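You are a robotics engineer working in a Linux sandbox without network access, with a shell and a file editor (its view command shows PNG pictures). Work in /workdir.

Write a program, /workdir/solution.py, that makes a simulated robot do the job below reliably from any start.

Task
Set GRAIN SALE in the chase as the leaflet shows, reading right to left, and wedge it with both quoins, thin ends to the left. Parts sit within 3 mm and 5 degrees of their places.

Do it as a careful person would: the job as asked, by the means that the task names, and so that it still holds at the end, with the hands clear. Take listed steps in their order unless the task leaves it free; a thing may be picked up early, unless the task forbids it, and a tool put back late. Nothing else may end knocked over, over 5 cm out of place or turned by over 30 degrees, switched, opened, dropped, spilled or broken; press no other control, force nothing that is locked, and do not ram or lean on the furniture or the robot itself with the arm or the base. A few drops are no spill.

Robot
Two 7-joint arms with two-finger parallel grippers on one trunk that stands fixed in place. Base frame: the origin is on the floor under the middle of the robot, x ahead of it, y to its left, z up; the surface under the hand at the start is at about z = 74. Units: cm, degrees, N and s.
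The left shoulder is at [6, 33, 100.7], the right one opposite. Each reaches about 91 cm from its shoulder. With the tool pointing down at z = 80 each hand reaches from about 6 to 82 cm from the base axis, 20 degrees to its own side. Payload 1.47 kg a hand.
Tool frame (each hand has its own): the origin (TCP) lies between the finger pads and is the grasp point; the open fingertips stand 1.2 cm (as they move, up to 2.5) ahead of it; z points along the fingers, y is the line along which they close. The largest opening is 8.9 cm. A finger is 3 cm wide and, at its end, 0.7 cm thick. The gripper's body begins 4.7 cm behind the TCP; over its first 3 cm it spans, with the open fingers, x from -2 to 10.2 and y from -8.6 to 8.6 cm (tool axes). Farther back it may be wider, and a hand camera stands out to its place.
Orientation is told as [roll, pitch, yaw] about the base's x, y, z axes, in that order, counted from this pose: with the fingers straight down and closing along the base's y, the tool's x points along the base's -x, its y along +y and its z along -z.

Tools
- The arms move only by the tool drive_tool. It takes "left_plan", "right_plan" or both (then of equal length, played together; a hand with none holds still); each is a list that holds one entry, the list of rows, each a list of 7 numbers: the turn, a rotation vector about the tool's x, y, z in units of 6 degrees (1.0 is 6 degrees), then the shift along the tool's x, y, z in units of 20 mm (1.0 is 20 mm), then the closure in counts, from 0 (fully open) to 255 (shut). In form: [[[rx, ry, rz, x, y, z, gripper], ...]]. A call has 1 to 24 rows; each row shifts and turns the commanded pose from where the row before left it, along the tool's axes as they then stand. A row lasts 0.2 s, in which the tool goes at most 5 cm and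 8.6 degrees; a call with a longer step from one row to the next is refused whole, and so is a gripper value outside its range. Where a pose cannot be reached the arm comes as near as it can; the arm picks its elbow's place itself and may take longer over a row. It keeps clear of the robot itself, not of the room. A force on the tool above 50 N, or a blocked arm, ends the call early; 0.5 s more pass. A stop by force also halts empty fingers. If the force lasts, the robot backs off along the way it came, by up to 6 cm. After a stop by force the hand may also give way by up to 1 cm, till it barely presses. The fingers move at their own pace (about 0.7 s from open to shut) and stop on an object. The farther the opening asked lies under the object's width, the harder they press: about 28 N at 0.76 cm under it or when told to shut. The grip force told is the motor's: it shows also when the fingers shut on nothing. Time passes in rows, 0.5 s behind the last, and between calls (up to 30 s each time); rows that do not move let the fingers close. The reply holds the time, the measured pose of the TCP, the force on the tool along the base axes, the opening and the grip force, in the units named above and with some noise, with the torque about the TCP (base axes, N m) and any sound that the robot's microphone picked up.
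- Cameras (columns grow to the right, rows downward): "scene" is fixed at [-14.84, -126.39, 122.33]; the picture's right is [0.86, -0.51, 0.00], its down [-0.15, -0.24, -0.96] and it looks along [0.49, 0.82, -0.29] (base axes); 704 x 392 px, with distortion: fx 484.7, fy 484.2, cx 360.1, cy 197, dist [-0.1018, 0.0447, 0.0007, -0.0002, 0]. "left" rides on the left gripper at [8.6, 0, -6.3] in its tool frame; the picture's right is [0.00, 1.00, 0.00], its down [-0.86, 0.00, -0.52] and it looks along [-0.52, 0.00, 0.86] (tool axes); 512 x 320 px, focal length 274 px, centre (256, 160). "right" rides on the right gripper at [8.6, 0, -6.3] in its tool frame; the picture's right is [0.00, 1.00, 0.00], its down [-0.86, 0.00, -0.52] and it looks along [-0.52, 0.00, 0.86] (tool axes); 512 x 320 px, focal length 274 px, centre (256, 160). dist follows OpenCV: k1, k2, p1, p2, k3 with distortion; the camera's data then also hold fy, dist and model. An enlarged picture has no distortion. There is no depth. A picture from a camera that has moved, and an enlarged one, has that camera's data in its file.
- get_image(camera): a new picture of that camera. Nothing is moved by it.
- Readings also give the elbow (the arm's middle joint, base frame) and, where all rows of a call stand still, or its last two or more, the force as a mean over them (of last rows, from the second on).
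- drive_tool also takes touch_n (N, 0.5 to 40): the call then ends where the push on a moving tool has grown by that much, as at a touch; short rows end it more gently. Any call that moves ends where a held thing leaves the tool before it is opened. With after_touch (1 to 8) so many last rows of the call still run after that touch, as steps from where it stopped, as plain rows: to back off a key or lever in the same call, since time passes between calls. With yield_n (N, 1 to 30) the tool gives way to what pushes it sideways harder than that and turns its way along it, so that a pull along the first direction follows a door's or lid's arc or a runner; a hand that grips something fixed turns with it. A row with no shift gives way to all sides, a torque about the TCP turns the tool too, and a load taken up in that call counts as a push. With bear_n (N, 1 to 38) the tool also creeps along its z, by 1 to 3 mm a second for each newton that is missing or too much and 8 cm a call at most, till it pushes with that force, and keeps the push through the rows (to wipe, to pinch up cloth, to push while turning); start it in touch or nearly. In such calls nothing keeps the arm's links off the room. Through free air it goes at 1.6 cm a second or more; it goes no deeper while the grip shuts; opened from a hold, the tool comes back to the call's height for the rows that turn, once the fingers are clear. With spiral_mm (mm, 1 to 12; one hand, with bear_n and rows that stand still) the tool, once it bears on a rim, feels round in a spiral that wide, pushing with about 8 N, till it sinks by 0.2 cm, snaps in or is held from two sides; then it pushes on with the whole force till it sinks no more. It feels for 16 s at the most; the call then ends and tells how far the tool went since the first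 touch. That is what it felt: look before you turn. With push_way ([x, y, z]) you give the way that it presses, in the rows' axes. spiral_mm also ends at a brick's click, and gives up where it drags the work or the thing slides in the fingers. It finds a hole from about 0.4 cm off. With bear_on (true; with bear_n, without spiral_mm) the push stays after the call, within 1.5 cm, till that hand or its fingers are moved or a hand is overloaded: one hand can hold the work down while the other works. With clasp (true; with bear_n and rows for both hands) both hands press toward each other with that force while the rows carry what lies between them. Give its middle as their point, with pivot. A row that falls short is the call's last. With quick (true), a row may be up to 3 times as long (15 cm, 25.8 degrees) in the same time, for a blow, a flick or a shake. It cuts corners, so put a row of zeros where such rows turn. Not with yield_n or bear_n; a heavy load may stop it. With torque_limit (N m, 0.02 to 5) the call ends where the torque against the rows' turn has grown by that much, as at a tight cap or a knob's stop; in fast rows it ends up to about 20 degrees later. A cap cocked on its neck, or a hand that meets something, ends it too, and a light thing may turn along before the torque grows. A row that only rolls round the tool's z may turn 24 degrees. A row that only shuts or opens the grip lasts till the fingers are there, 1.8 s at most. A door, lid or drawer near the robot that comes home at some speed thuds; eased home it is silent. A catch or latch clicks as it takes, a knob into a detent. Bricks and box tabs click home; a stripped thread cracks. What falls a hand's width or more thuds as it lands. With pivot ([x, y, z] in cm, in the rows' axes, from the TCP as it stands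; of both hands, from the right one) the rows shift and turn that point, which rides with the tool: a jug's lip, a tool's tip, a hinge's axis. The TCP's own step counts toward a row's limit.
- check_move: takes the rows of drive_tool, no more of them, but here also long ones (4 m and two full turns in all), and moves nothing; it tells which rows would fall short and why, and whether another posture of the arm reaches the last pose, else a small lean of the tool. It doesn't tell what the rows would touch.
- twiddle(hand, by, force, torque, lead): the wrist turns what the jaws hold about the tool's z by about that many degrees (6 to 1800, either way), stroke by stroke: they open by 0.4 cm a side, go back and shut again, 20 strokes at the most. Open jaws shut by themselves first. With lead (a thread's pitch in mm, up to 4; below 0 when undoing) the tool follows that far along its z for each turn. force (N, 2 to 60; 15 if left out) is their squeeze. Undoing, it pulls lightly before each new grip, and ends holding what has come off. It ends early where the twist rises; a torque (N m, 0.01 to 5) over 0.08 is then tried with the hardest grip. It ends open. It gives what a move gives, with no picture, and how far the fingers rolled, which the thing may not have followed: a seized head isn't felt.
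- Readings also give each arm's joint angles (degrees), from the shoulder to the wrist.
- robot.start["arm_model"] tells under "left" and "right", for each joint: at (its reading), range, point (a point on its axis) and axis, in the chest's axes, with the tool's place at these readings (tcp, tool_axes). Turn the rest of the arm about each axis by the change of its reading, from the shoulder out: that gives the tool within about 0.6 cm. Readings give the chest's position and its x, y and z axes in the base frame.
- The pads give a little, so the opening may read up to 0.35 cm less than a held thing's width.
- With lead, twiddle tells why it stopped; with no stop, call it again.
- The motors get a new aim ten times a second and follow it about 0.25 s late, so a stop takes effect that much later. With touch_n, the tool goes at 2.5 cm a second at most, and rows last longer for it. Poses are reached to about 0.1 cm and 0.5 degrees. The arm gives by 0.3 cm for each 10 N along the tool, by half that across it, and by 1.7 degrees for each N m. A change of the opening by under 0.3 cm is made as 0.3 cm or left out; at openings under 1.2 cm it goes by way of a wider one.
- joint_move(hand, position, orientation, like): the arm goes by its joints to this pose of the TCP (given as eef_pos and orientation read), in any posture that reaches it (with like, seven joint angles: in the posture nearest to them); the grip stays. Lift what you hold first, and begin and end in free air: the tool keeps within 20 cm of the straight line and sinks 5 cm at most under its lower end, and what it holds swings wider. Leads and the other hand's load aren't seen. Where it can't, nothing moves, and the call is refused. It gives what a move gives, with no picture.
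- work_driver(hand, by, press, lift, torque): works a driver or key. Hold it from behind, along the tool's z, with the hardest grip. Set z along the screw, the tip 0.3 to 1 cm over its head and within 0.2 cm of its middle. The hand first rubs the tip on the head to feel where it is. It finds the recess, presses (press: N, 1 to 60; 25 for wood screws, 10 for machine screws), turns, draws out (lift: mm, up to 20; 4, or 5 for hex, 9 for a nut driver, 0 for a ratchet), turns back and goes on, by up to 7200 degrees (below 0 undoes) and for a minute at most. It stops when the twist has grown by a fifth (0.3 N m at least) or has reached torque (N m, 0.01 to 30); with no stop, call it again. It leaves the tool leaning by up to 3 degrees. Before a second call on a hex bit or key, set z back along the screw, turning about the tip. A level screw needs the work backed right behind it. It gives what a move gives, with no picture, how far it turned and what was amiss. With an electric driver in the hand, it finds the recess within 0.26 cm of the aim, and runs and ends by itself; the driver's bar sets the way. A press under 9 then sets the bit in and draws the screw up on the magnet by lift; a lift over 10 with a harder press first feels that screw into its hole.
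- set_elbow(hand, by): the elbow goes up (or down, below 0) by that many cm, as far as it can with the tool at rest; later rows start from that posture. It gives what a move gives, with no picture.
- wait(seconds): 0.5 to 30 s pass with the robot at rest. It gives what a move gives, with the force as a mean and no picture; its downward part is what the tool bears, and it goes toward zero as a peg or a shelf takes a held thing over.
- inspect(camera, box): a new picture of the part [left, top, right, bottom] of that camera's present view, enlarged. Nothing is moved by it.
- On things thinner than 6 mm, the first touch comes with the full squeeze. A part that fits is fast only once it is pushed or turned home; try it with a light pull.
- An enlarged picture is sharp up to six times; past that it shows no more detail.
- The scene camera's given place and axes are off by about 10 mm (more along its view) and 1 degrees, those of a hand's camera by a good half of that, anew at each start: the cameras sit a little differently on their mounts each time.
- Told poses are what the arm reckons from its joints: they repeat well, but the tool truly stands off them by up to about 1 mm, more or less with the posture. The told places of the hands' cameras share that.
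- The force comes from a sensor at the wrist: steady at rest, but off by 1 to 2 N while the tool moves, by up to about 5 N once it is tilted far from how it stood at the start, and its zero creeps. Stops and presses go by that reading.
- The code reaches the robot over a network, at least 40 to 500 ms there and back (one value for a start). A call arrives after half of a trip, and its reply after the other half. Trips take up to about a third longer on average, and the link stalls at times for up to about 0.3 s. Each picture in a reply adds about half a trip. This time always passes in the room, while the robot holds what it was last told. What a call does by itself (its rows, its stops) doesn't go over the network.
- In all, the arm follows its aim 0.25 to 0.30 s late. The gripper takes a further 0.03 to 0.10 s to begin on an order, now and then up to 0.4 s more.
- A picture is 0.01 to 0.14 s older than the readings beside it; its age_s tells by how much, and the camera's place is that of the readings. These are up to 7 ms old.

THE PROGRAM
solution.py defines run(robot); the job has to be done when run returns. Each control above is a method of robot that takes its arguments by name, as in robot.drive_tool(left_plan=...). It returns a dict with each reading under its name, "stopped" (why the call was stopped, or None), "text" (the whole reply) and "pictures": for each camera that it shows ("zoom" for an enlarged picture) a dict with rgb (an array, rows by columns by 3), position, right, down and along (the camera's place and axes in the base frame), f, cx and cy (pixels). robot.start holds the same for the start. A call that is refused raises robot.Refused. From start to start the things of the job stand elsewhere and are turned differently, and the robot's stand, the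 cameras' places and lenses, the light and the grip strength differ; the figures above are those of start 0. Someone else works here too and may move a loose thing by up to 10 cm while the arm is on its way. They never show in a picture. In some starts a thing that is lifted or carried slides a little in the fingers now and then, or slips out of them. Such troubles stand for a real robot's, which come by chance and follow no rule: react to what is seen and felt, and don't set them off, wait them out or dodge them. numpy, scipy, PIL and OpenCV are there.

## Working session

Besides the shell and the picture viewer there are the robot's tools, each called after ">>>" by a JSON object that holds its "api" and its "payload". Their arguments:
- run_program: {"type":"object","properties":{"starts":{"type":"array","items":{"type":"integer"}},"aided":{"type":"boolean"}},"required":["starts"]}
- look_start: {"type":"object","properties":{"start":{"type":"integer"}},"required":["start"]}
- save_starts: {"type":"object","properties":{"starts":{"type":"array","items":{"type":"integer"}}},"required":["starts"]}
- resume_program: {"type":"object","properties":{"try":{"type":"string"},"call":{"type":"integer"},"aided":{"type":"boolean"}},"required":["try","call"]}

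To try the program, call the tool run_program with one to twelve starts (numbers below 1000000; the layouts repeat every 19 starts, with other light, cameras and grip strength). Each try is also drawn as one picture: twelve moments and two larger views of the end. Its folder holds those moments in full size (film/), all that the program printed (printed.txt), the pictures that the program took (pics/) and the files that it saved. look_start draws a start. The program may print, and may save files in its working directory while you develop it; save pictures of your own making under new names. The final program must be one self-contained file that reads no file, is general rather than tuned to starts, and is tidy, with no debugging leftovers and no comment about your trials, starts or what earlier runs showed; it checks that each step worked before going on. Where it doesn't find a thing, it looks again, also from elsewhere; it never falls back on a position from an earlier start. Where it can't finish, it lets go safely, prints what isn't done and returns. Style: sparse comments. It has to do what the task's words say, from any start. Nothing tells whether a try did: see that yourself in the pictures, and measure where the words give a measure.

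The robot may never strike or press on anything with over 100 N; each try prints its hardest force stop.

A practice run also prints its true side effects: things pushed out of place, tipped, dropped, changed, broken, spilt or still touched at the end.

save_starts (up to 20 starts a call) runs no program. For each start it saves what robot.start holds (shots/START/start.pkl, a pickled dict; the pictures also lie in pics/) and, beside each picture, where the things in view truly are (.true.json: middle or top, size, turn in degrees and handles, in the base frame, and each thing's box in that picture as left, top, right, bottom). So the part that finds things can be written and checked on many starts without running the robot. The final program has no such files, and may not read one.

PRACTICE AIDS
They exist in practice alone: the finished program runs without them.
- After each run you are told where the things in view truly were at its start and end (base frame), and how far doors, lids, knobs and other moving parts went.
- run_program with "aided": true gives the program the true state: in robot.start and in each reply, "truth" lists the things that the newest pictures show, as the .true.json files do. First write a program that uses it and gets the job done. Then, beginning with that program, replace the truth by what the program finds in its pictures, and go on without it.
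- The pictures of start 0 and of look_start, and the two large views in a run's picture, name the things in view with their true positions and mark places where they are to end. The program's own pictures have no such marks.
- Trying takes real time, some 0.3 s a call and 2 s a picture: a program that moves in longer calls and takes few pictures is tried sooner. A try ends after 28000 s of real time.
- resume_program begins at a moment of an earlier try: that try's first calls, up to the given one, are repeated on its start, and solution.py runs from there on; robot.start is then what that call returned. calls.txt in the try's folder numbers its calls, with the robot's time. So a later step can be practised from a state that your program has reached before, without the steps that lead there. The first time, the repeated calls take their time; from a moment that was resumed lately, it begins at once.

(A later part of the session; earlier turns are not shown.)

View /tmp/m0.png

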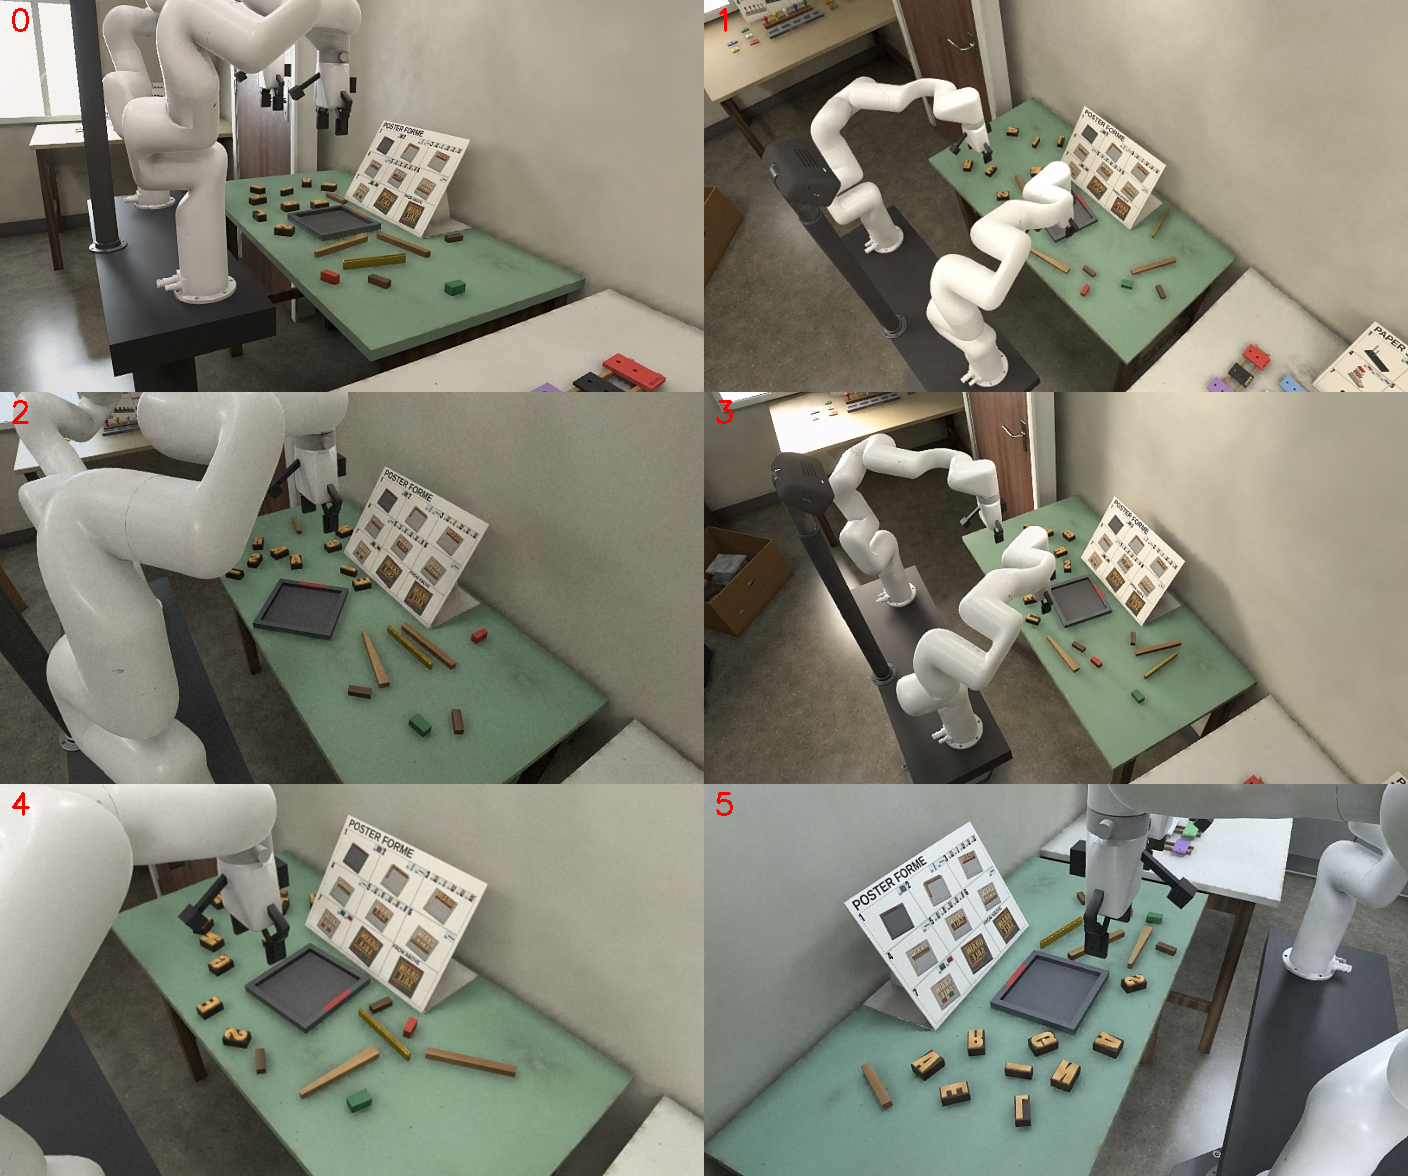

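```bash
cd /workdir; cat > solution.py <<'E'
import numpy as np, cv2
from scipy.spatial.transform import Rotation as Rot
R0=np.diag([-1.,1,-1])
def pose(r,h):
    return np.array(r[h+'_eef_pos'],float), Rot.from_euler('xyz',r[h+'_orientation'],degrees=True).as_matrix()@R0
def rows(p0,Ra,p1,Rb,g):
    rv=Rot.from_matrix(Ra.T@Rb).as_rotvec()
    n=int(max(1,np.ceil(np.linalg.norm(p1-p0)/4),np.ceil(np.degrees(np.linalg.norm(rv))/8)))
    out=[];R=Ra
    for i in range(n):
        out.append(list(np.degrees(rv)/n/6)+list(R.T@(p1-p0)/n/2)+[g])
        R=R@Rot.from_rotvec(rv/n).as_matrix()
    return [[float(v) for v in r] for r in out]
def run(robot):
    r=robot.start
    p,R=pose(r,'right')
    Rb=Rot.from_euler('xyz',[0,-25,0],degrees=True).as_matrix()@R0
    r=robot.drive_tool(right_plan=[rows(p,R,np.array([48,-10,100.]),Rb,0)])
    print(r['text']); print(r.keys())
    r=robot.get_image(camera='right')
    print(r['text'])
    for b in ([150,20,360,150],[150,100,360,230]):
        r=robot.inspect(camera='right',box=b)
        print(r['text'],r['pictures']['zoom']['rgb'].shape,{k:v for k,v in r['pictures']['zoom'].items() if k!='rgb'})
    r=robot.inspect(camera='scene',box=[345,115,480,240])
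E
```

```text
(no output)
```

>>> {"api": "run_program", "payload": {"starts": [0]}}

```text
start 0: the program ran to its end; ended at 4 s after 5 calls; force stops 0; side effects: none; picture: runs/003_start0/film.png
truly, at the start (base frame, cm): steel chase middle [48.9, -8.6, 75.0], turned -87.0 degrees; long furniture stick middle [57.0, -31.5, 74.8], turned -77.0 degrees; short furniture stick middle [61.2, 12.7, 74.8], turned -175.0 degrees; brass rule middle [44.3, -38.2, 75.2], turned 169.0 degrees; wooden g letter middle [43.0, 9.5, 75.2], turned -87.0 degrees; wooden r letter middle [36.2, 20.2, 75.2], turned 102.0 degrees; wooden a letter middle [64.9, 25.2, 75.2], turned -138.0 degrees; wooden i letter middle [48.7, 25.6, 75.2], turned 112.0 degrees; wooden n letter middle [52.2, 7.1, 75.2], turned -90.0 degrees; blank quad middle [39.9, -46.9, 74.8], turned 21.0 degrees; wooden s letter middle [33.3, -9.7, 75.2], turned -131.0 degrees; wooden a letter middle [59.9, 33.6, 75.2], turned 155.0 degrees; wooden l letter middle [31.3, 4.8, 75.2], turned 1.0 degrees; wooden e letter middle [40.4, 32.2, 75.2], turned -155.0 degrees; blank quad middle [72.5, -34.1, 74.8], turned -95.0 degrees; tapered foot stick middle [42.2, -25.1, 74.8], turned -167.0 degrees
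truly, at the end (base frame, cm): steel chase middle [48.9, -8.6, 75.0], turned -87.0 degrees; long furniture stick middle [57.0, -31.5, 74.8], turned -77.0 degrees; short furniture stick middle [61.2, 12.7, 74.8], turned -175.0 degrees; brass rule middle [44.3, -38.2, 75.2], turned 169.0 degrees; wooden g letter middle [43.0, 9.5, 75.2], turned -87.0 degrees; wooden r letter middle [36.2, 20.2, 75.2], turned 102.0 degrees; wooden a letter middle [64.9, 25.2, 75.2], turned -138.0 degrees; wooden i letter middle [48.7, 25.6, 75.2], turned 112.0 degrees; wooden n letter middle [52.2, 7.1, 75.2], turned -90.0 degrees; blank quad middle [39.9, -46.9, 74.8], turned 21.0 degrees; wooden s letter middle [33.3, -9.7, 75.2], turned -131.0 degrees; wooden a letter middle [59.9, 33.6, 75.2], turned 155.0 degrees; wooden l letter middle [31.3, 4.8, 75.2], turned 1.0 degrees; wooden e letter middle [40.4, 32.2, 75.2], turned -155.0 degrees; blank quad middle [72.5, -34.1, 74.8], turned -95.0 degrees; tapered foot stick middle [42.2, -25.1, 74.8], turned -167.0 degrees
time: 1.5
left_eef_pos: [37.73, 10.46, 106.89]
left_orientation: [0.1, 0.0, 0.0]
left_wrist_force: [0.1, -0.1, -0.3]
left_ft_torque: [0.02, 0.02, -0.01]
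left_gripper_width: 8.89
left_gripper_force: 0.0
left_joint angles: [44.0, -17.6, -7.3, 118.0, -2.3, 79.5, -142.4]
left_elbow: [3.71, 36.2, 130.2]
right_eef_pos: [48.01, -10.05, 100.0]
right_orientation: [-0.4, -24.5, 0.0]
right_wrist_force: [-0.1, 0.1, 0.4]
right_ft_torque: [-0.01, 0.0, -0.01]
right_gripper_width: 8.89
right_gripper_force: 0.1
right_joint angles: [80.3, -17.8, -43.5, 130.9, -37.3, 47.6, -121.6]
right_elbow: [8.7, -38.91, 129.81]
right joints allow a turn about the tool's z of: [310.0, -70.0]
chest position: [0.02, 0.01, 100.69]
chest axes: [[1.0, 0.0, 0.0], [0.0, 1.0, 0.0], [0.0, 0.0, 1.0]]
dict_keys(['stopped', 'text', 'time', 'left_eef_pos', 'left_orientation', 'left_wrist_force', 'left_ft_torque', 'left_gripper_width', 'left_gripper_force', 'left_joint angles', 'left_elbow', 'right_eef_pos', 'right_orientation', 'right_wrist_force', 'right_ft_torque', 'right_gripper_width', 'right_gripper_force', 'right_joint angles', 'right_elbow', "right joints allow a turn about the tool's z of", 'chest position', 'chest axes', 'pictures'])
taken
2.44 times; it has an f, cx and cy of its own (320, 512, 3) {'position': array([ 37.51, -10.12, 102.15]), 'right': array([ 0.0013,  1.    , -0.0016]), 'down': array([5.610e-01, 6.000e-04, 8.278e-01]), 'along': array([ 0.8278, -0.002 , -0.561 ]), 'f': 667.9, 'cx': 258.4, 'cy': 342.9, 'age_s': 0.108}
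2.44 times; it has an f, cx and cy of its own (320, 512, 3) {'position': array([ 37.51, -10.12, 102.15]), 'right': array([ 0.0014,  1.    , -0.0014]), 'down': array([5.611e-01, 4.000e-04, 8.277e-01]), 'along': array([ 0.8277, -0.002 , -0.5611]), 'f': 667.9, 'cx': 258.4, 'cy': 147.8, 'age_s': 0.112}
```

```bash
cd /workdir; ls -R runs/003_start0; cat runs/003_start0/calls.txt
```

```text
runs/003_start0:
calls.txt
film
film.png
pics
printed.txt
solution.py

runs/003_start0/film:
00_0s.png
01_0s.png
02_0s.png
03_0s.png
04_0s.png
05_0s.png
06_4s.png
07_4s.png
08_4s.png
09_4s.png
10_4s.png
11_4s.png

runs/003_start0/pics:
000_left.json
000_left.png
000_right.json
000_right.png
000_scene.json
000_scene.png
002_right.json
002_right.png
003_zoom.json
003_zoom.png
004_zoom.json
004_zoom.png
005_zoom.json
005_zoom.png
1 1.5 s drive_tool
2 1.9 s get_image
3 2.3 s inspect
4 2.8 s inspect
5 3.3 s inspect
```

View /workdir/runs/003_start0/film.png

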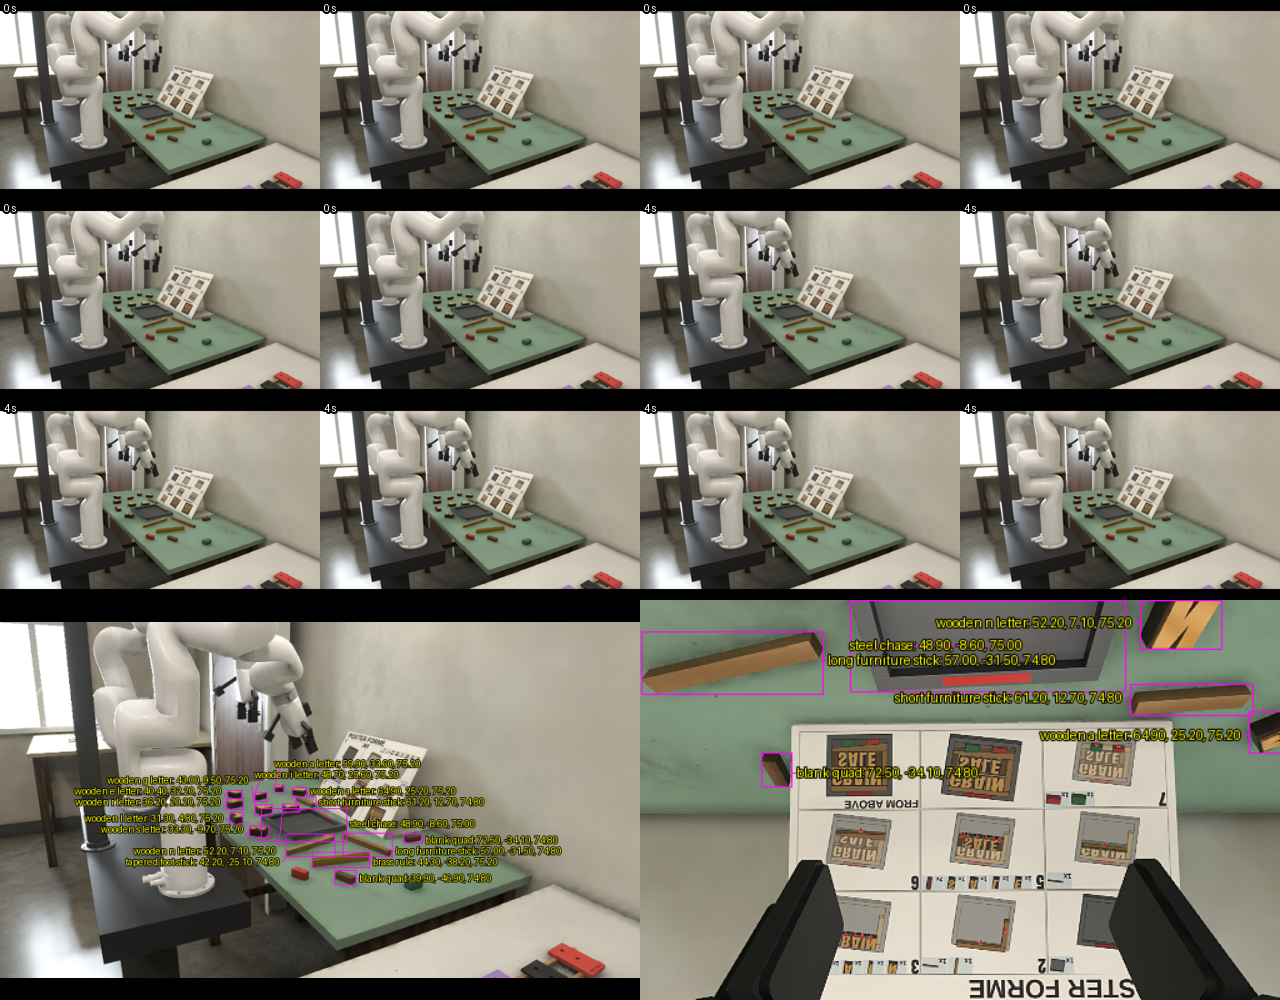

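```bash
cd /workdir; python3 - <<'E'
s=open('solution.py').read()
s=s[:s.index('def run')]+'''def run(robot):
    r=robot.start
    p,R=pose(r,'right')
    Rb=Rot.from_euler('xyz',[0,-25,0],degrees=True).as_matrix()@R0
    r=robot.drive_tool(right_plan=[rows(p,R,np.array([48,-10,100.]),Rb,0)])
    ims=[]
    for cx in (170,272,372):
        r=robot.inspect(camera='right',box=[cx-55,100,cx+55,169]); ims.append(r['pictures']['zoom']['rgb'])
    for cx in (170,272,372):
        r=robot.inspect(camera='right',box=[cx-55,165,cx+55,234]); ims.append(r['pictures']['zoom']['rgb'])
    r=robot.inspect(camera='right',box=[170-43,105,170+43,159]); ims.append(r['pictures']['zoom']['rgb'])
    p,R=pose(r,'right') if 'right_eef_pos' in r else (np.array([48,-10,100.]),Rb)
    Rb=Rot.from_euler('xyz',[0,-45,0],degrees=True).as_matrix()@R0
    r=robot.drive_tool(right_plan=[rows(p,R,np.array([52,-10,104.]),Rb,0)])
    r=robot.get_image(camera='right')
    for cx in (160,272,382):
        r=robot.inspect(camera='right',box=[cx-64,120,cx+64,200]); ims.append(r['pictures']['zoom']['rgb'])
    for i,im in enumerate(ims): cv2.imwrite(f'z{i}.png',im[::-1,::-1,::-1])
'''
open('solution.py','w').write(s)
E
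```

```text
(no output)
```

>>> {"api": "run_program", "payload": {"starts": [0]}}

```text
start 0: the program ran to its end; ended at 9 s after 13 calls; force stops 0; side effects: none; picture: runs/004_start0/film.png
truly, at the start (base frame, cm): steel chase middle [48.9, -8.6, 75.0], turned -87.0 degrees; long furniture stick middle [57.0, -31.5, 74.8], turned -77.0 degrees; short furniture stick middle [61.2, 12.7, 74.8], turned -175.0 degrees; brass rule middle [44.3, -38.2, 75.2], turned 169.0 degrees; wooden g letter middle [43.0, 9.5, 75.2], turned -87.0 degrees; wooden r letter middle [36.2, 20.2, 75.2], turned 102.0 degrees; wooden a letter middle [64.9, 25.2, 75.2], turned -138.0 degrees; wooden i letter middle [48.7, 25.6, 75.2], turned 112.0 degrees; wooden n letter middle [52.2, 7.1, 75.2], turned -90.0 degrees; blank quad middle [39.9, -46.9, 74.8], turned 21.0 degrees; wooden s letter middle [33.3, -9.7, 75.2], turned -131.0 degrees; wooden a letter middle [59.9, 33.6, 75.2], turned 155.0 degrees; wooden l letter middle [31.3, 4.8, 75.2], turned 1.0 degrees; wooden e letter middle [40.4, 32.2, 75.2], turned -155.0 degrees; blank quad middle [72.5, -34.1, 74.8], turned -95.0 degrees; tapered foot stick middle [42.2, -25.1, 74.8], turned -167.0 degrees
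truly, at the end (base frame, cm): steel chase middle [48.9, -8.6, 75.0], turned -87.0 degrees; long furniture stick middle [57.0, -31.5, 74.8], turned -77.0 degrees; short furniture stick middle [61.2, 12.7, 74.8], turned -175.0 degrees; brass rule middle [44.3, -38.2, 75.2], turned 169.0 degrees; wooden g letter middle [43.0, 9.5, 75.2], turned -87.0 degrees; wooden r letter middle [36.2, 20.2, 75.2], turned 102.0 degrees; wooden a letter middle [64.9, 25.2, 75.2], turned -138.0 degrees; wooden i letter middle [48.7, 25.6, 75.2], turned 112.0 degrees; wooden n letter middle [52.2, 7.1, 75.2], turned -90.0 degrees; blank quad middle [39.9, -46.9, 74.8], turned 21.0 degrees; wooden s letter middle [33.3, -9.7, 75.2], turned -131.0 degrees; wooden a letter middle [59.9, 33.6, 75.2], turned 155.0 degrees; wooden l letter middle [31.3, 4.8, 75.2], turned 1.0 degrees; wooden e letter middle [40.4, 32.2, 75.2], turned -155.0 degrees; blank quad middle [72.5, -34.1, 74.8], turned -95.0 degrees; tapered foot stick middle [42.2, -25.1, 74.8], turned -167.0 degrees
```

```bash
cd /workdir/runs/004_start0; ls; python3 -c "
import cv2,numpy as np
z=[cv2.imread(f'z{i}.png') for i in range(10)]
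print([a.shape for a in z])
z=[cv2.resize(a,(512,320)) for a in z]
cv2.imwrite('/tmp/a.png',np.vstack([np.hstack([z[9],z[8],z[7]]),np.hstack([z[5],z[4],z[3]]),np.hstack([z[2],z[1],z[0]])]))
cv2.imwrite('/tmp/b.png',cv2.resize(z[6],None,fx=2.5,fy=2.5,interpolation=cv2.INTER_CUBIC))
"
```

```text
calls.txt
film
film.png
pics
printed.txt
solution.py
z0.png
z1.png
z2.png
z3.png
z4.png
z5.png
z6.png
z7.png
z8.png
z9.png
[(320, 512, 3), (320, 512, 3), (320, 512, 3), (320, 512, 3), (320, 512, 3), (320, 512, 3), (320, 512, 3), (320, 512, 3), (320, 512, 3), (320, 512, 3)]
```

View /tmp/a.png

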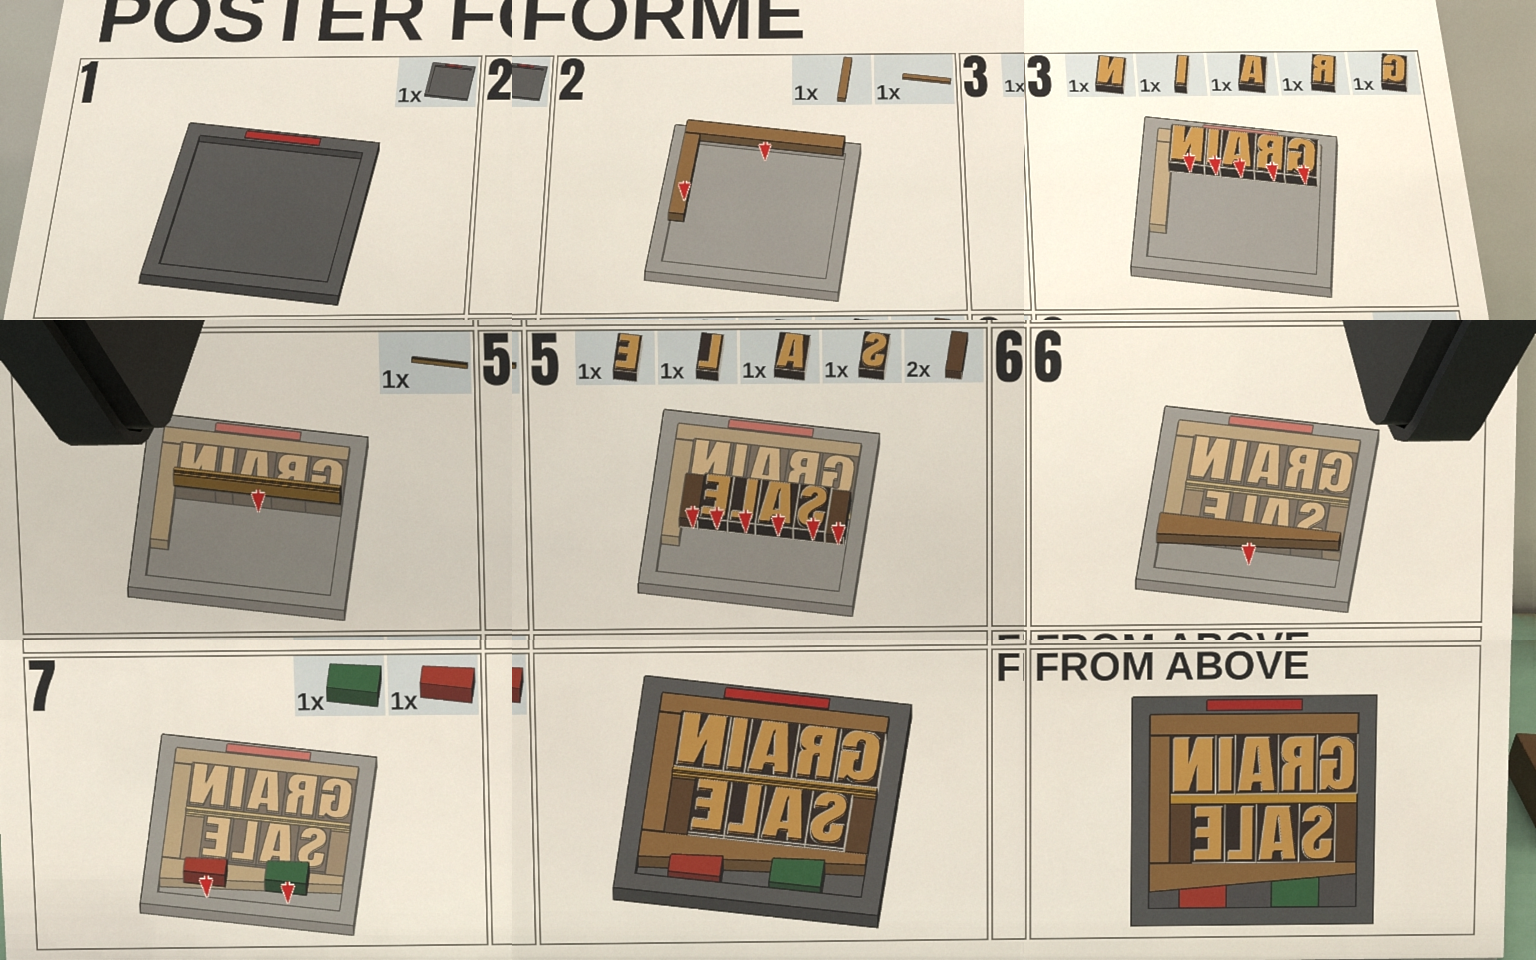

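View /tmp/b.png

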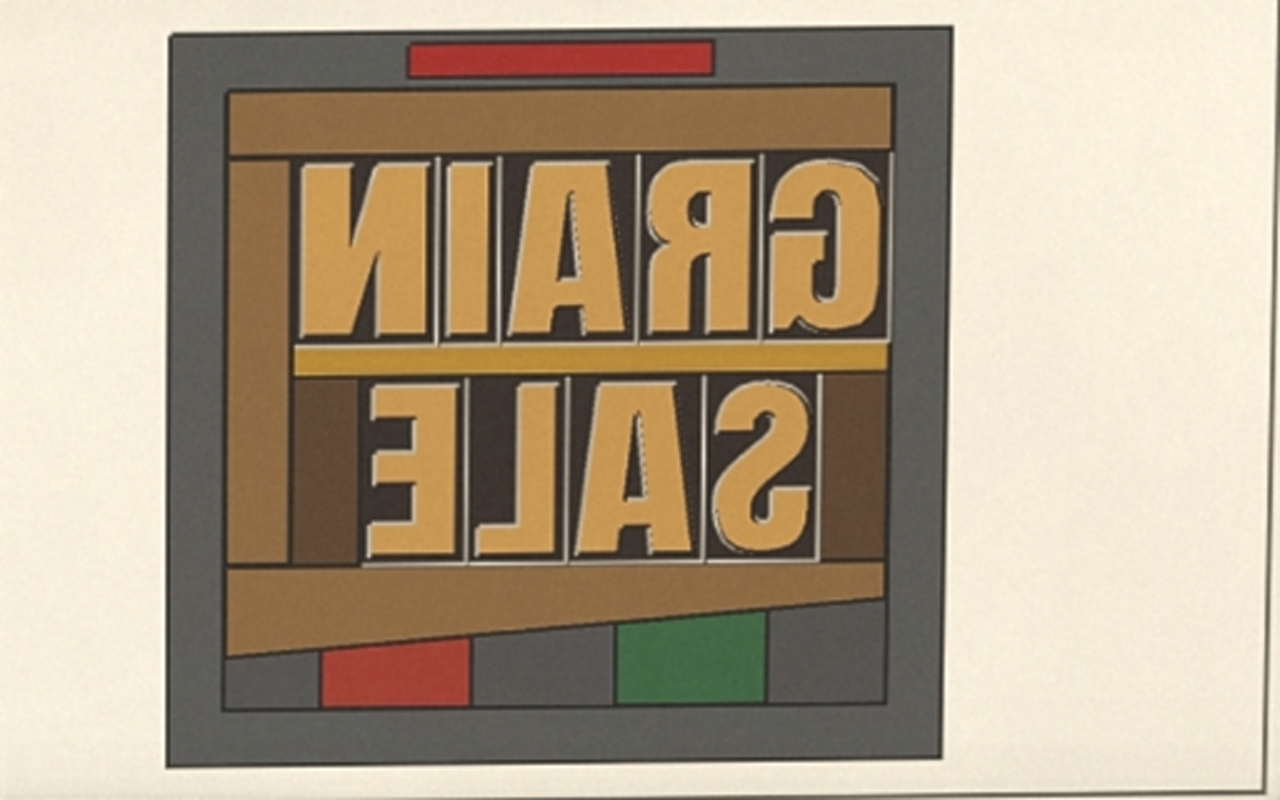

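```bash
cd /workdir; cat > rect.py <<'E'
import cv2,numpy as np
from scipy.ndimage import map_coordinates as mc
im=cv2.imread('runs/004_start0/z6.png').astype(np.float32)
src=np.float32([[170,36],[952,26],[941,758],[167,767]])/2.5-0.3
S=50
dst=np.float32([[0,0],[20.5,0],[20.5,19.4],[0,19.4]])*S+50
H=cv2.getPerspectiveTransform(src,dst)
o=cv2.warpPerspective(im,H,(1125,1070),flags=cv2.INTER_CUBIC)
cv2.imwrite('/tmp/a.png',o)
g=o.sum(2)
from scipy.signal import find_peaks
def prof(p,name):
    pk,_=find_peaks(-p,prominence=25)
    out=[]
    for k in pk:
        d=(p[k-1]-p[k+1])/(2*(p[k-1]-2*p[k]+p[k+1]))
        out.append(round((k+d-50)/S,3))
    print(name,out)
for v in (2.3,5.5,11.5,14.5,17.0,17.5):
    prof(g[int(v*S+50)-6:int(v*S+50)+7].mean(0),f'row {v}')
for u in (1.8,2.3,4.3,5,6,7,9.5,10.5,12.5,14,15.5,17,18,18.7):
    prof(g[:,int(u*S+50)-3:int(u*S+50)+4].mean(1),f'col {u}')
E
python3 rect.py; python3 - <<'E'
import pickle
for s in range(19):
    st=pickle.load(open(f'/workdir/shots/{s}/start.pkl','rb'))
    import numpy as np
    o=[]
    for h in ('left','right'):
        p=st['pictures'][h]
        o.append((p['rgb'].shape,p['f'],p['cx'],p['cy'],p.get('dist'),np.round(p['position']-np.array(st[h+'_eef_pos']),2).tolist(),p['along'].tolist()))
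    print(s,o)
E
```

```text
row 2.3 [np.float64(0.021), np.float64(1.484), np.float64(18.989), np.float64(20.455)]
row 5.5 [np.float64(0.007), np.float64(1.48), np.float64(2.024), np.float64(3.23), np.float64(4.39), np.float64(4.771), np.float64(6.21), np.float64(6.846), np.float64(7.189), np.float64(7.501), np.float64(8.494), np.float64(8.811), np.float64(9.472), np.float64(10.399), np.float64(10.772), np.float64(11.769), np.float64(12.126), np.float64(12.486), np.float64(12.883), np.float64(15.393), np.float64(15.703), np.float64(17.433), np.float64(17.747), np.float64(18.751), np.float64(19.065), np.float64(20.459)]
row 11.5 [np.float64(0.008), np.float64(1.485), np.float64(3.236), np.float64(5.264), np.float64(5.584), np.float64(7.691), np.float64(8.006), np.float64(9.073), np.float64(9.618), np.float64(10.325), np.float64(10.659), np.float64(11.24), np.float64(12.214), np.float64(13.31), np.float64(13.608), np.float64(13.965), np.float64(14.266), np.float64(16.995), np.float64(17.302), np.float64(18.973), np.float64(20.443)]
row 14.5 [np.float64(0.015), np.float64(1.492), np.float64(15.709), np.float64(18.986), np.float64(20.456)]
row 17.0 [np.float64(0.022), np.float64(1.473), np.float64(4.038), np.float64(8.035), np.float64(11.845), np.float64(15.84), np.float64(18.996), np.float64(20.445)]
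row 17.5 [np.float64(0.026), np.float64(1.472), np.float64(4.036), np.float64(8.039), np.float64(11.844), np.float64(15.84), np.float64(18.995), np.float64(20.449)]
col 1.8 [np.float64(-0.714), np.float64(-0.013), np.float64(0.29), np.float64(1.452), np.float64(3.218), np.float64(10.746), np.float64(14.039), np.float64(16.467), np.float64(17.894), np.float64(19.354), np.float64(20.179), np.float64(20.35)]
col 2.3 [np.float64(-0.319), np.float64(-0.013), np.float64(1.452), np.float64(3.219), np.float64(10.111), np.float64(14.033), np.float64(14.334), np.float64(16.439), np.float64(17.891), np.float64(19.351), np.float64(20.192), np.float64(20.358)]
col 4.3 [np.float64(-0.961), np.float64(-0.604), np.float64(-0.005), np.float64(1.457), np.float64(1.736), np.float64(3.231), np.float64(6.035), np.float64(7.988), np.float64(8.386), np.float64(9.068), np.float64(14.056), np.float64(15.989), np.float64(16.276), np.float64(17.888), np.float64(19.345), np.float64(20.216)]
col 5 [np.float64(-0.95), np.float64(-0.736), np.float64(-0.002), np.float64(1.467), np.float64(3.228), np.float64(8.08), np.float64(8.393), np.float64(9.095), np.float64(14.052), np.float64(16.22), np.float64(17.888), np.float64(19.349)]
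col 6 [np.float64(-0.939), np.float64(0.005), np.float64(1.473), np.float64(2.298), np.float64(3.257), np.float64(5.911), np.float64(8.003), np.float64(9.139), np.float64(9.752), np.float64(10.2), np.float64(10.884), np.float64(11.608), np.float64(11.942), np.float64(12.799), np.float64(13.115), np.float64(13.855), np.float64(14.169), np.float64(16.139), np.float64(17.887), np.float64(19.354)]
col 7 [np.float64(-0.925), np.float64(0.014), np.float64(0.27), np.float64(1.169), np.float64(1.474), np.float64(2.699), np.float64(3.192), np.float64(3.415), np.float64(8.42), np.float64(9.153), np.float64(12.239), np.float64(13.866), np.float64(14.18), np.float64(16.059), np.float64(16.979), np.float64(17.888), np.float64(19.356)]
col 9.5 [np.float64(-0.893), np.float64(-0.498), np.float64(0.01), np.float64(0.278), np.float64(1.176), np.float64(1.474), np.float64(3.228), np.float64(6.959), np.float64(8.057), np.float64(8.389), np.float64(9.112), np.float64(9.782), np.float64(13.896), np.float64(14.167), np.float64(15.862), np.float64(17.893), np.float64(19.345)]
col 10.5 [np.float64(-0.881), np.float64(-0.712), np.float64(0.014), np.float64(0.281), np.float64(1.178), np.float64(1.475), np.float64(1.925), np.float64(3.244), np.float64(6.363), np.float64(6.908), np.float64(7.316), np.float64(8.085), np.float64(8.397), np.float64(9.059), np.float64(10.551), np.float64(14.161), np.float64(15.781), np.float64(17.901), np.float64(19.349)]
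col 12.5 [np.float64(-0.855), np.float64(-0.568), np.float64(0.026), np.float64(0.289), np.float64(1.188), np.float64(1.494), np.float64(3.014), np.float64(3.258), np.float64(8.096), np.float64(9.151), np.float64(10.169), np.float64(10.429), np.float64(10.699), np.float64(10.943), np.float64(11.199), np.float64(12.271), np.float64(12.797), np.float64(13.142), np.float64(14.18), np.float64(15.635), np.float64(17.886), np.float64(19.357)]
col 14 [np.float64(-0.836), np.float64(0.037), np.float64(0.294), np.float64(1.194), np.float64(1.498), np.float64(2.826), np.float64(3.295), np.float64(3.625), np.float64(4.341), np.float64(5.0), np.float64(5.706), np.float64(5.989), np.float64(8.429), np.float64(9.085), np.float64(11.946), np.float64(13.902), np.float64(14.199), np.float64(15.514), np.float64(17.889), np.float64(19.355), np.float64(20.014)]
col 15.5 [np.float64(-0.817), np.float64(-0.65), np.float64(0.038), np.float64(1.496), np.float64(3.224), np.float64(8.082), np.float64(8.463), np.float64(9.114), np.float64(10.62), np.float64(12.565), np.float64(13.912), np.float64(14.18), np.float64(15.396), np.float64(17.891), np.float64(19.348), np.float64(19.963)]
col 17 [np.float64(-0.798), np.float64(-0.509), np.float64(0.037), np.float64(1.499), np.float64(3.343), np.float64(3.828), np.float64(5.015), np.float64(6.286), np.float64(7.914), np.float64(8.103), np.float64(8.409), np.float64(9.115), np.float64(10.525), np.float64(12.301), np.float64(14.178), np.float64(15.269), np.float64(17.904), np.float64(19.357)]
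col 18 [np.float64(-0.784), np.float64(-0.498), np.float64(0.042), np.float64(1.503), np.float64(3.264), np.float64(3.432), np.float64(3.707), np.float64(7.943), np.float64(8.111), np.float64(8.422), np.float64(9.096), np.float64(14.075), np.float64(15.199), np.float64(17.907), np.float64(19.359)]
col 18.7 [np.float64(-0.775), np.float64(-0.472), np.float64(0.045), np.float64(1.511), np.float64(1.995), np.float64(3.267), np.float64(8.114), np.float64(9.095), np.float64(14.075), np.float64(15.133), np.float64(17.906), np.float64(19.36), np.float64(20.119)]
0 [((320, 512, 3), 274.0, 256.0, 160.0, None, [-8.64, -0.17, 6.22], [0.518, 0.0016, -0.8554]), ((320, 512, 3), 274.0, 256.0, 160.0, None, [-8.63, -0.07, 6.3], [0.5182, -0.0002, -0.8553])]
1 [((320, 512, 3), 274.0, 256.0, 160.0, None, [-8.52, -0.07, 6.22], [0.5192, 0.0015, -0.8547]), ((320, 512, 3), 274.0, 256.0, 160.0, None, [-8.58, -0.05, 6.28], [0.5176, 0.0013, -0.8557])]
2 [((320, 512, 3), 274.0, 256.0, 160.0, None, [-8.61, -0.14, 6.24], [0.5178, -0.0009, -0.8555]), ((320, 512, 3), 274.0, 256.0, 160.0, None, [-8.61, -0.06, 6.31], [0.5178, 0.0009, -0.8555])]
3 [((320, 512, 3), 274.0, 256.0, 160.0, None, [-8.49, -0.13, 6.23], [0.5171, 0.0005, -0.8559]), ((320, 512, 3), 274.0, 256.0, 160.0, None, [-8.53, -0.07, 6.3], [0.5163, 0.0012, -0.8564])]
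4 [((320, 512, 3), 274.0, 256.0, 160.0, None, [-8.48, -0.07, 6.23], [0.5167, 0.0028, -0.8562]), ((320, 512, 3), 274.0, 256.0, 160.0, None, [-8.54, -0.05, 6.29], [0.5172, 0.003, -0.8559])]
5 [((320, 512, 3), 274.0, 256.0, 160.0, None, [-8.49, -0.06, 6.22], [0.5166, 0.0009, -0.8562]), ((320, 512, 3), 274.0, 256.0, 160.0, None, [-8.57, -0.06, 6.3], [0.5166, 0.0002, -0.8563])]
6 [((320, 512, 3), 274.0, 256.0, 160.0, None, [-8.46, 0.0, 6.26], [0.5176, -0.0012, -0.8556]), ((320, 512, 3), 274.0, 256.0, 160.0, None, [-8.54, -0.03, 6.29], [0.5187, -0.0029, -0.8549])]
7 [((320, 512, 3), 274.0, 256.0, 160.0, None, [-8.5, 0.11, 6.23], [0.518, -0.0002, -0.8554]), ((320, 512, 3), 274.0, 256.0, 160.0, None, [-8.52, 0.04, 6.3], [0.5182, -0.0009, -0.8553])]
8 [((320, 512, 3), 274.0, 256.0, 160.0, None, [-8.68, 0.13, 6.21], [0.5166, -0.0001, -0.8563]), ((320, 512, 3), 274.0, 256.0, 160.0, None, [-8.66, 0.09, 6.32], [0.5173, 0.0001, -0.8558])]
9 [((320, 512, 3), 274.0, 256.0, 160.0, None, [-8.62, 0.12, 6.19], [0.5169, 0.0017, -0.856]), ((320, 512, 3), 274.0, 256.0, 160.0, None, [-8.59, 0.08, 6.31], [0.5162, -0.0005, -0.8564])]
10 [((320, 512, 3), 274.0, 256.0, 160.0, None, [-8.49, 0.07, 6.23], [0.5167, 0.001, -0.8561]), ((320, 512, 3), 274.0, 256.0, 160.0, None, [-8.53, 0.01, 6.31], [0.5167, 0.0014, -0.8562])]
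11 [((320, 512, 3), 274.0, 256.0, 160.0, None, [-8.48, 0.06, 6.22], [0.5176, -0.001, -0.8556]), ((320, 512, 3), 274.0, 256.0, 160.0, None, [-8.53, 0.03, 6.31], [0.5169, -0.0004, -0.856])]
12 [((320, 512, 3), 274.0, 256.0, 160.0, None, [-8.47, -0.07, 6.22], [0.517, -0.0019, -0.8559]), ((320, 512, 3), 274.0, 256.0, 160.0, None, [-8.53, -0.11, 6.33], [0.518, 0.0007, -0.8554])]
13 [((320, 512, 3), 274.0, 256.0, 160.0, None, [-8.5, -0.07, 6.22], [0.5166, 0.0023, -0.8563]), ((320, 512, 3), 274.0, 256.0, 160.0, None, [-8.54, -0.05, 6.31], [0.5159, 0.001, -0.8567])]
14 [((320, 512, 3), 274.0, 256.0, 160.0, None, [-8.6, -0.17, 6.21], [0.5178, -0.0001, -0.8555]), ((320, 512, 3), 274.0, 256.0, 160.0, None, [-8.62, -0.14, 6.3], [0.5168, 0.0021, -0.8561])]
15 [((320, 512, 3), 274.0, 256.0, 160.0, None, [-8.54, 0.13, 6.26], [0.5182, 0.0003, -0.8552]), ((320, 512, 3), 274.0, 256.0, 160.0, None, [-8.56, 0.08, 6.33], [0.5169, -0.0005, -0.856])]
16 [((320, 512, 3), 274.0, 256.0, 160.0, None, [-8.63, -0.16, 6.2], [0.5176, -0.0003, -0.8557]), ((320, 512, 3), 274.0, 256.0, 160.0, None, [-8.65, -0.07, 6.3], [0.5176, -0.0015, -0.8555])]
17 [((320, 512, 3), 274.0, 256.0, 160.0, None, [-8.52, -0.09, 6.26], [0.5169, 0.0011, -0.856]), ((320, 512, 3), 274.0, 256.0, 160.0, None, [-8.6, -0.05, 6.3], [0.5186, 0.0016, -0.8551])]
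18 [((320, 512, 3), 274.0, 256.0, 160.0, None, [-8.58, 0.11, 6.27], [0.5162, -0.0003, -0.8565]), ((320, 512, 3), 274.0, 256.0, 160.0, None, [-8.65, 0.06, 6.28], [0.5191, -0.0, -0.8547])][ WARN:0@0.477] global loadsave.cpp:1063 imwrite_ Unsupported depth image for selected encoder is fallbacked to CV_8U.
```

View /tmp/a.png

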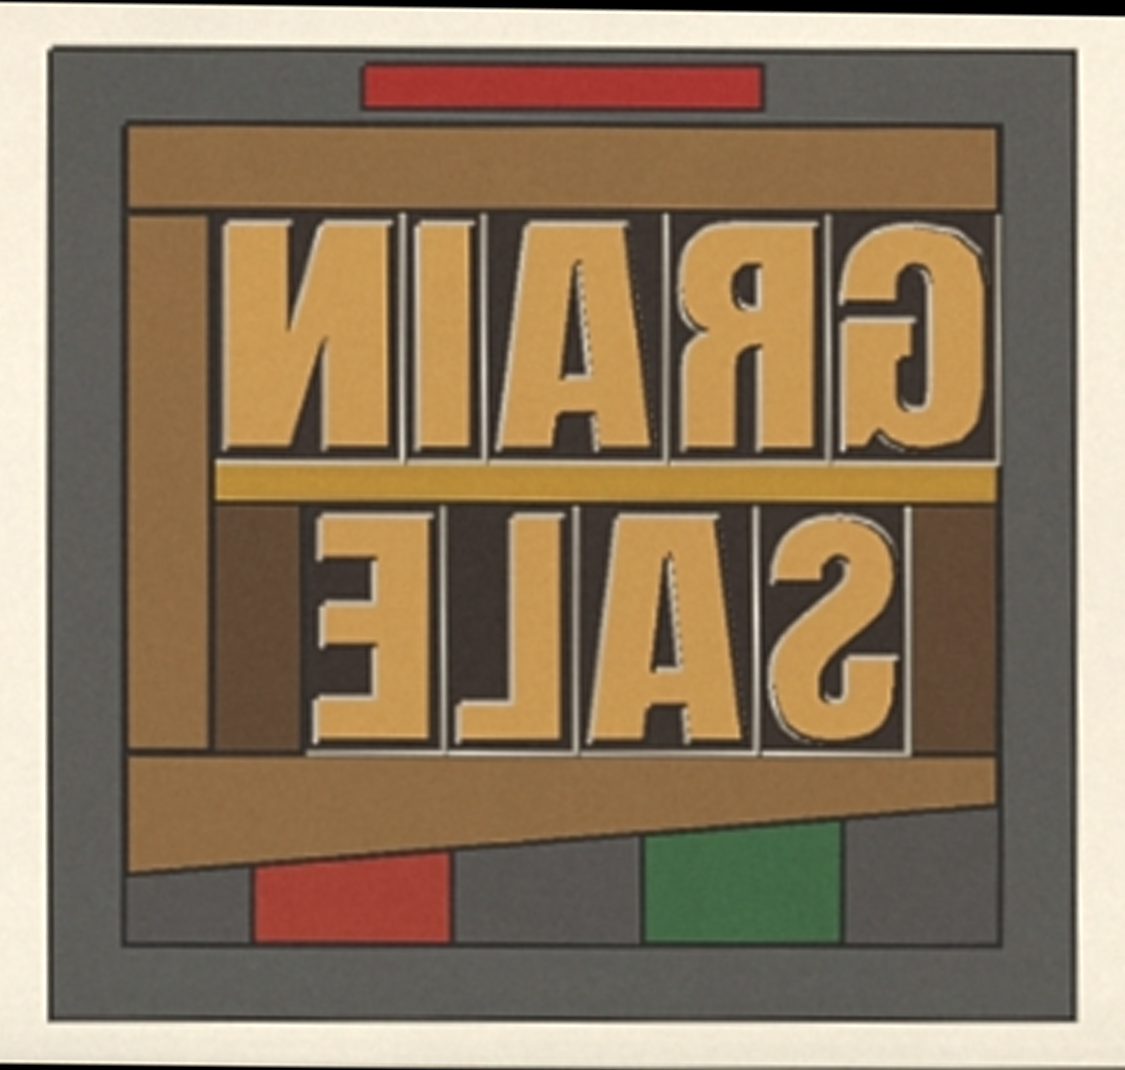

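```bash
cd /workdir; cat > reach.py <<'E'
import json,numpy as np
S={'L':np.array([6,33.]),'R':np.array([6,-33.])}
for s in range(19):
    th=json.load(open(f'shots/{s}/pics/000_scene.true.json'))['things']
    ch=th[0]; c=np.array(ch['centre'][:2]); a=np.radians(ch['yaw'])
    U=np.array([np.cos(a),np.sin(a)]); V=np.array([-U[1],U[0]])
    out=[]
    for nm,(u,v) in dict(head=(0,7.3),N=(-5.1,4),G=(7,4),q1=(-6,-2),q2=(7.8,-2),foot=(0,-5.2),rq=(-4.2,-7.3),gq=(5,-7)).items():
        p=c+u*U+v*V
        out.append(f"{nm} {np.linalg.norm(p-S['L']):.0f}/{np.linalg.norm(p-S['R']):.0f}")
    far=[]
    for t in th[1:]:
        p=np.array(t['centre'][:2]); d=min(np.linalg.norm(p-S['L']),np.linalg.norm(p-S['R']))
        if d>69: 
            h='L' if np.linalg.norm(p-S['L'])<np.linalg.norm(p-S['R']) else 'R'
            r=p-S[h]; 
            rel=(t['yaw']+(0 if t['size'][0]>t['size'][1] else 90)-np.degrees(np.arctan2(r[1],r[0]))+90)%180-90
            far.append(f"{t['name'].replace('wooden ','')[:5]} {d:.0f} ({rel:.0f})")
    print(s,ch['centre'][:2],'head dir',(ch['yaw']+90+180)%360-180,' '.join(out),'|',', '.join(far))
E
python3 reach.py
```

```text
0 [48.9, -8.6] head dir 3.0 head 65/56 N 59/55 G 68/50 q1 54/51 q2 64/44 foot 56/45 rq 52/45 gq 59/41 | 
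1 [64.5, -3.7] head dir -11.0 head 76/71 N 71/72 G 75/65 q1 65/68 q2 70/59 foot 64/61 rq 61/63 gq 65/57 | brass 84 (17), i let 75 (27), a let 72 (-61), l let 83 (43)
2 [45.2, 10.9] head dir 46.0 head 47/66 N 41/63 G 53/63 q1 39/57 q2 52/57 foot 44/54 rq 40/52 gq 49/52 | n let 69 (1)
3 [64.9, -5.2] head dir -8.0 head 77/71 N 72/71 G 77/65 q1 66/67 q2 72/59 foot 66/61 rq 62/62 gq 66/57 | long  72 (-11), brass 70 (17), g let 75 (-79)
4 [61.1, -0.5] head dir -82.0 head 69/62 N 71/67 G 62/56 q1 68/70 q2 57/58 foot 61/66 rq 64/71 gq 56/63 | short 71 (-63), r let 77 (62)
5 [58.7, 3.0] head dir 0.0 head 67/70 N 62/70 G 68/64 q1 56/66 q2 63/58 foot 56/60 rq 52/61 gq 58/55 | short 71 (-34)
6 [63.7, -2.0] head dir 0.0 head 74/72 N 69/71 G 75/66 q1 63/67 q2 70/60 foot 63/61 rq 59/61 gq 65/57 | a let 73 (-85)
7 [55.0, -1.6] head dir 90.0 head 56/62 N 54/56 G 64/66 q1 56/52 q2 68/64 foot 63/56 rq 61/51 gq 68/59 | n let 70 (-88)
8 [48.1, -8.3] head dir 1.0 head 64/55 N 59/55 G 67/50 q1 53/50 q2 64/44 foot 55/44 rq 51/45 gq 58/40 | 
9 [59.5, 1.1] head dir 12.0 head 68/70 N 62/69 G 70/65 q1 57/64 q2 66/59 foot 59/59 rq 54/58 gq 61/55 | long  75 (31), short 71 (-13), i let 79 (-30)
10 [53.7, 8.0] head dir 0.0 head 60/69 N 55/69 G 61/62 q1 49/66 q2 56/56 foot 49/59 rq 45/61 gq 51/54 | long  69 (48)
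11 [63.6, 10.9] head dir -90.0 head 65/68 N 68/74 G 57/64 q1 67/78 q2 54/68 foot 60/76 rq 64/80 gq 55/73 | long  69 (79), l let 72 (10)
12 [61.5, -8.6] head dir -1.0 head 75/67 N 70/66 G 77/62 q1 64/62 q2 73/56 foot 65/56 rq 61/56 gq 67/52 | r let 70 (52)
13 [57.1, 1.1] head dir -79.0 head 65/59 N 67/65 G 58/53 q1 64/68 q2 53/55 foot 57/64 rq 59/68 gq 52/60 | 
14 [48.8, 2.0] head dir 0.0 head 59/61 N 53/62 G 60/55 q1 48/58 q2 56/49 foot 49/51 rq 44/53 gq 51/47 | 
15 [65.3, 11.1] head dir 168.0 head 56/69 N 60/67 G 59/77 q1 66/71 q2 65/81 foot 68/77 rq 71/76 gq 70/82 | long  70 (-7), brass 71 (49), r let 76 (84), s let 74 (32)
16 [50.9, -5.8] head dir -7.0 head 66/58 N 60/59 G 67/52 q1 54/55 q2 62/46 foot 55/49 rq 51/50 gq 57/44 | 
17 [52.7, 1.0] head dir 80.0 head 54/63 N 50/57 G 62/66 q1 52/52 q2 65/62 foot 59/54 rq 56/50 gq 64/57 | long  76 (55), short 78 (-42), n let 70 (-39), blank 69 (-11), s let 75 (-26)
18 [57.9, 3.8] head dir -26.0 head 67/67 N 63/70 G 64/60 q1 58/68 q2 59/56 foot 54/61 rq 52/64 gq 53/56 | short 80 (22), n let 80 (86), e let 70 (-49), blank 70 (-89)
```

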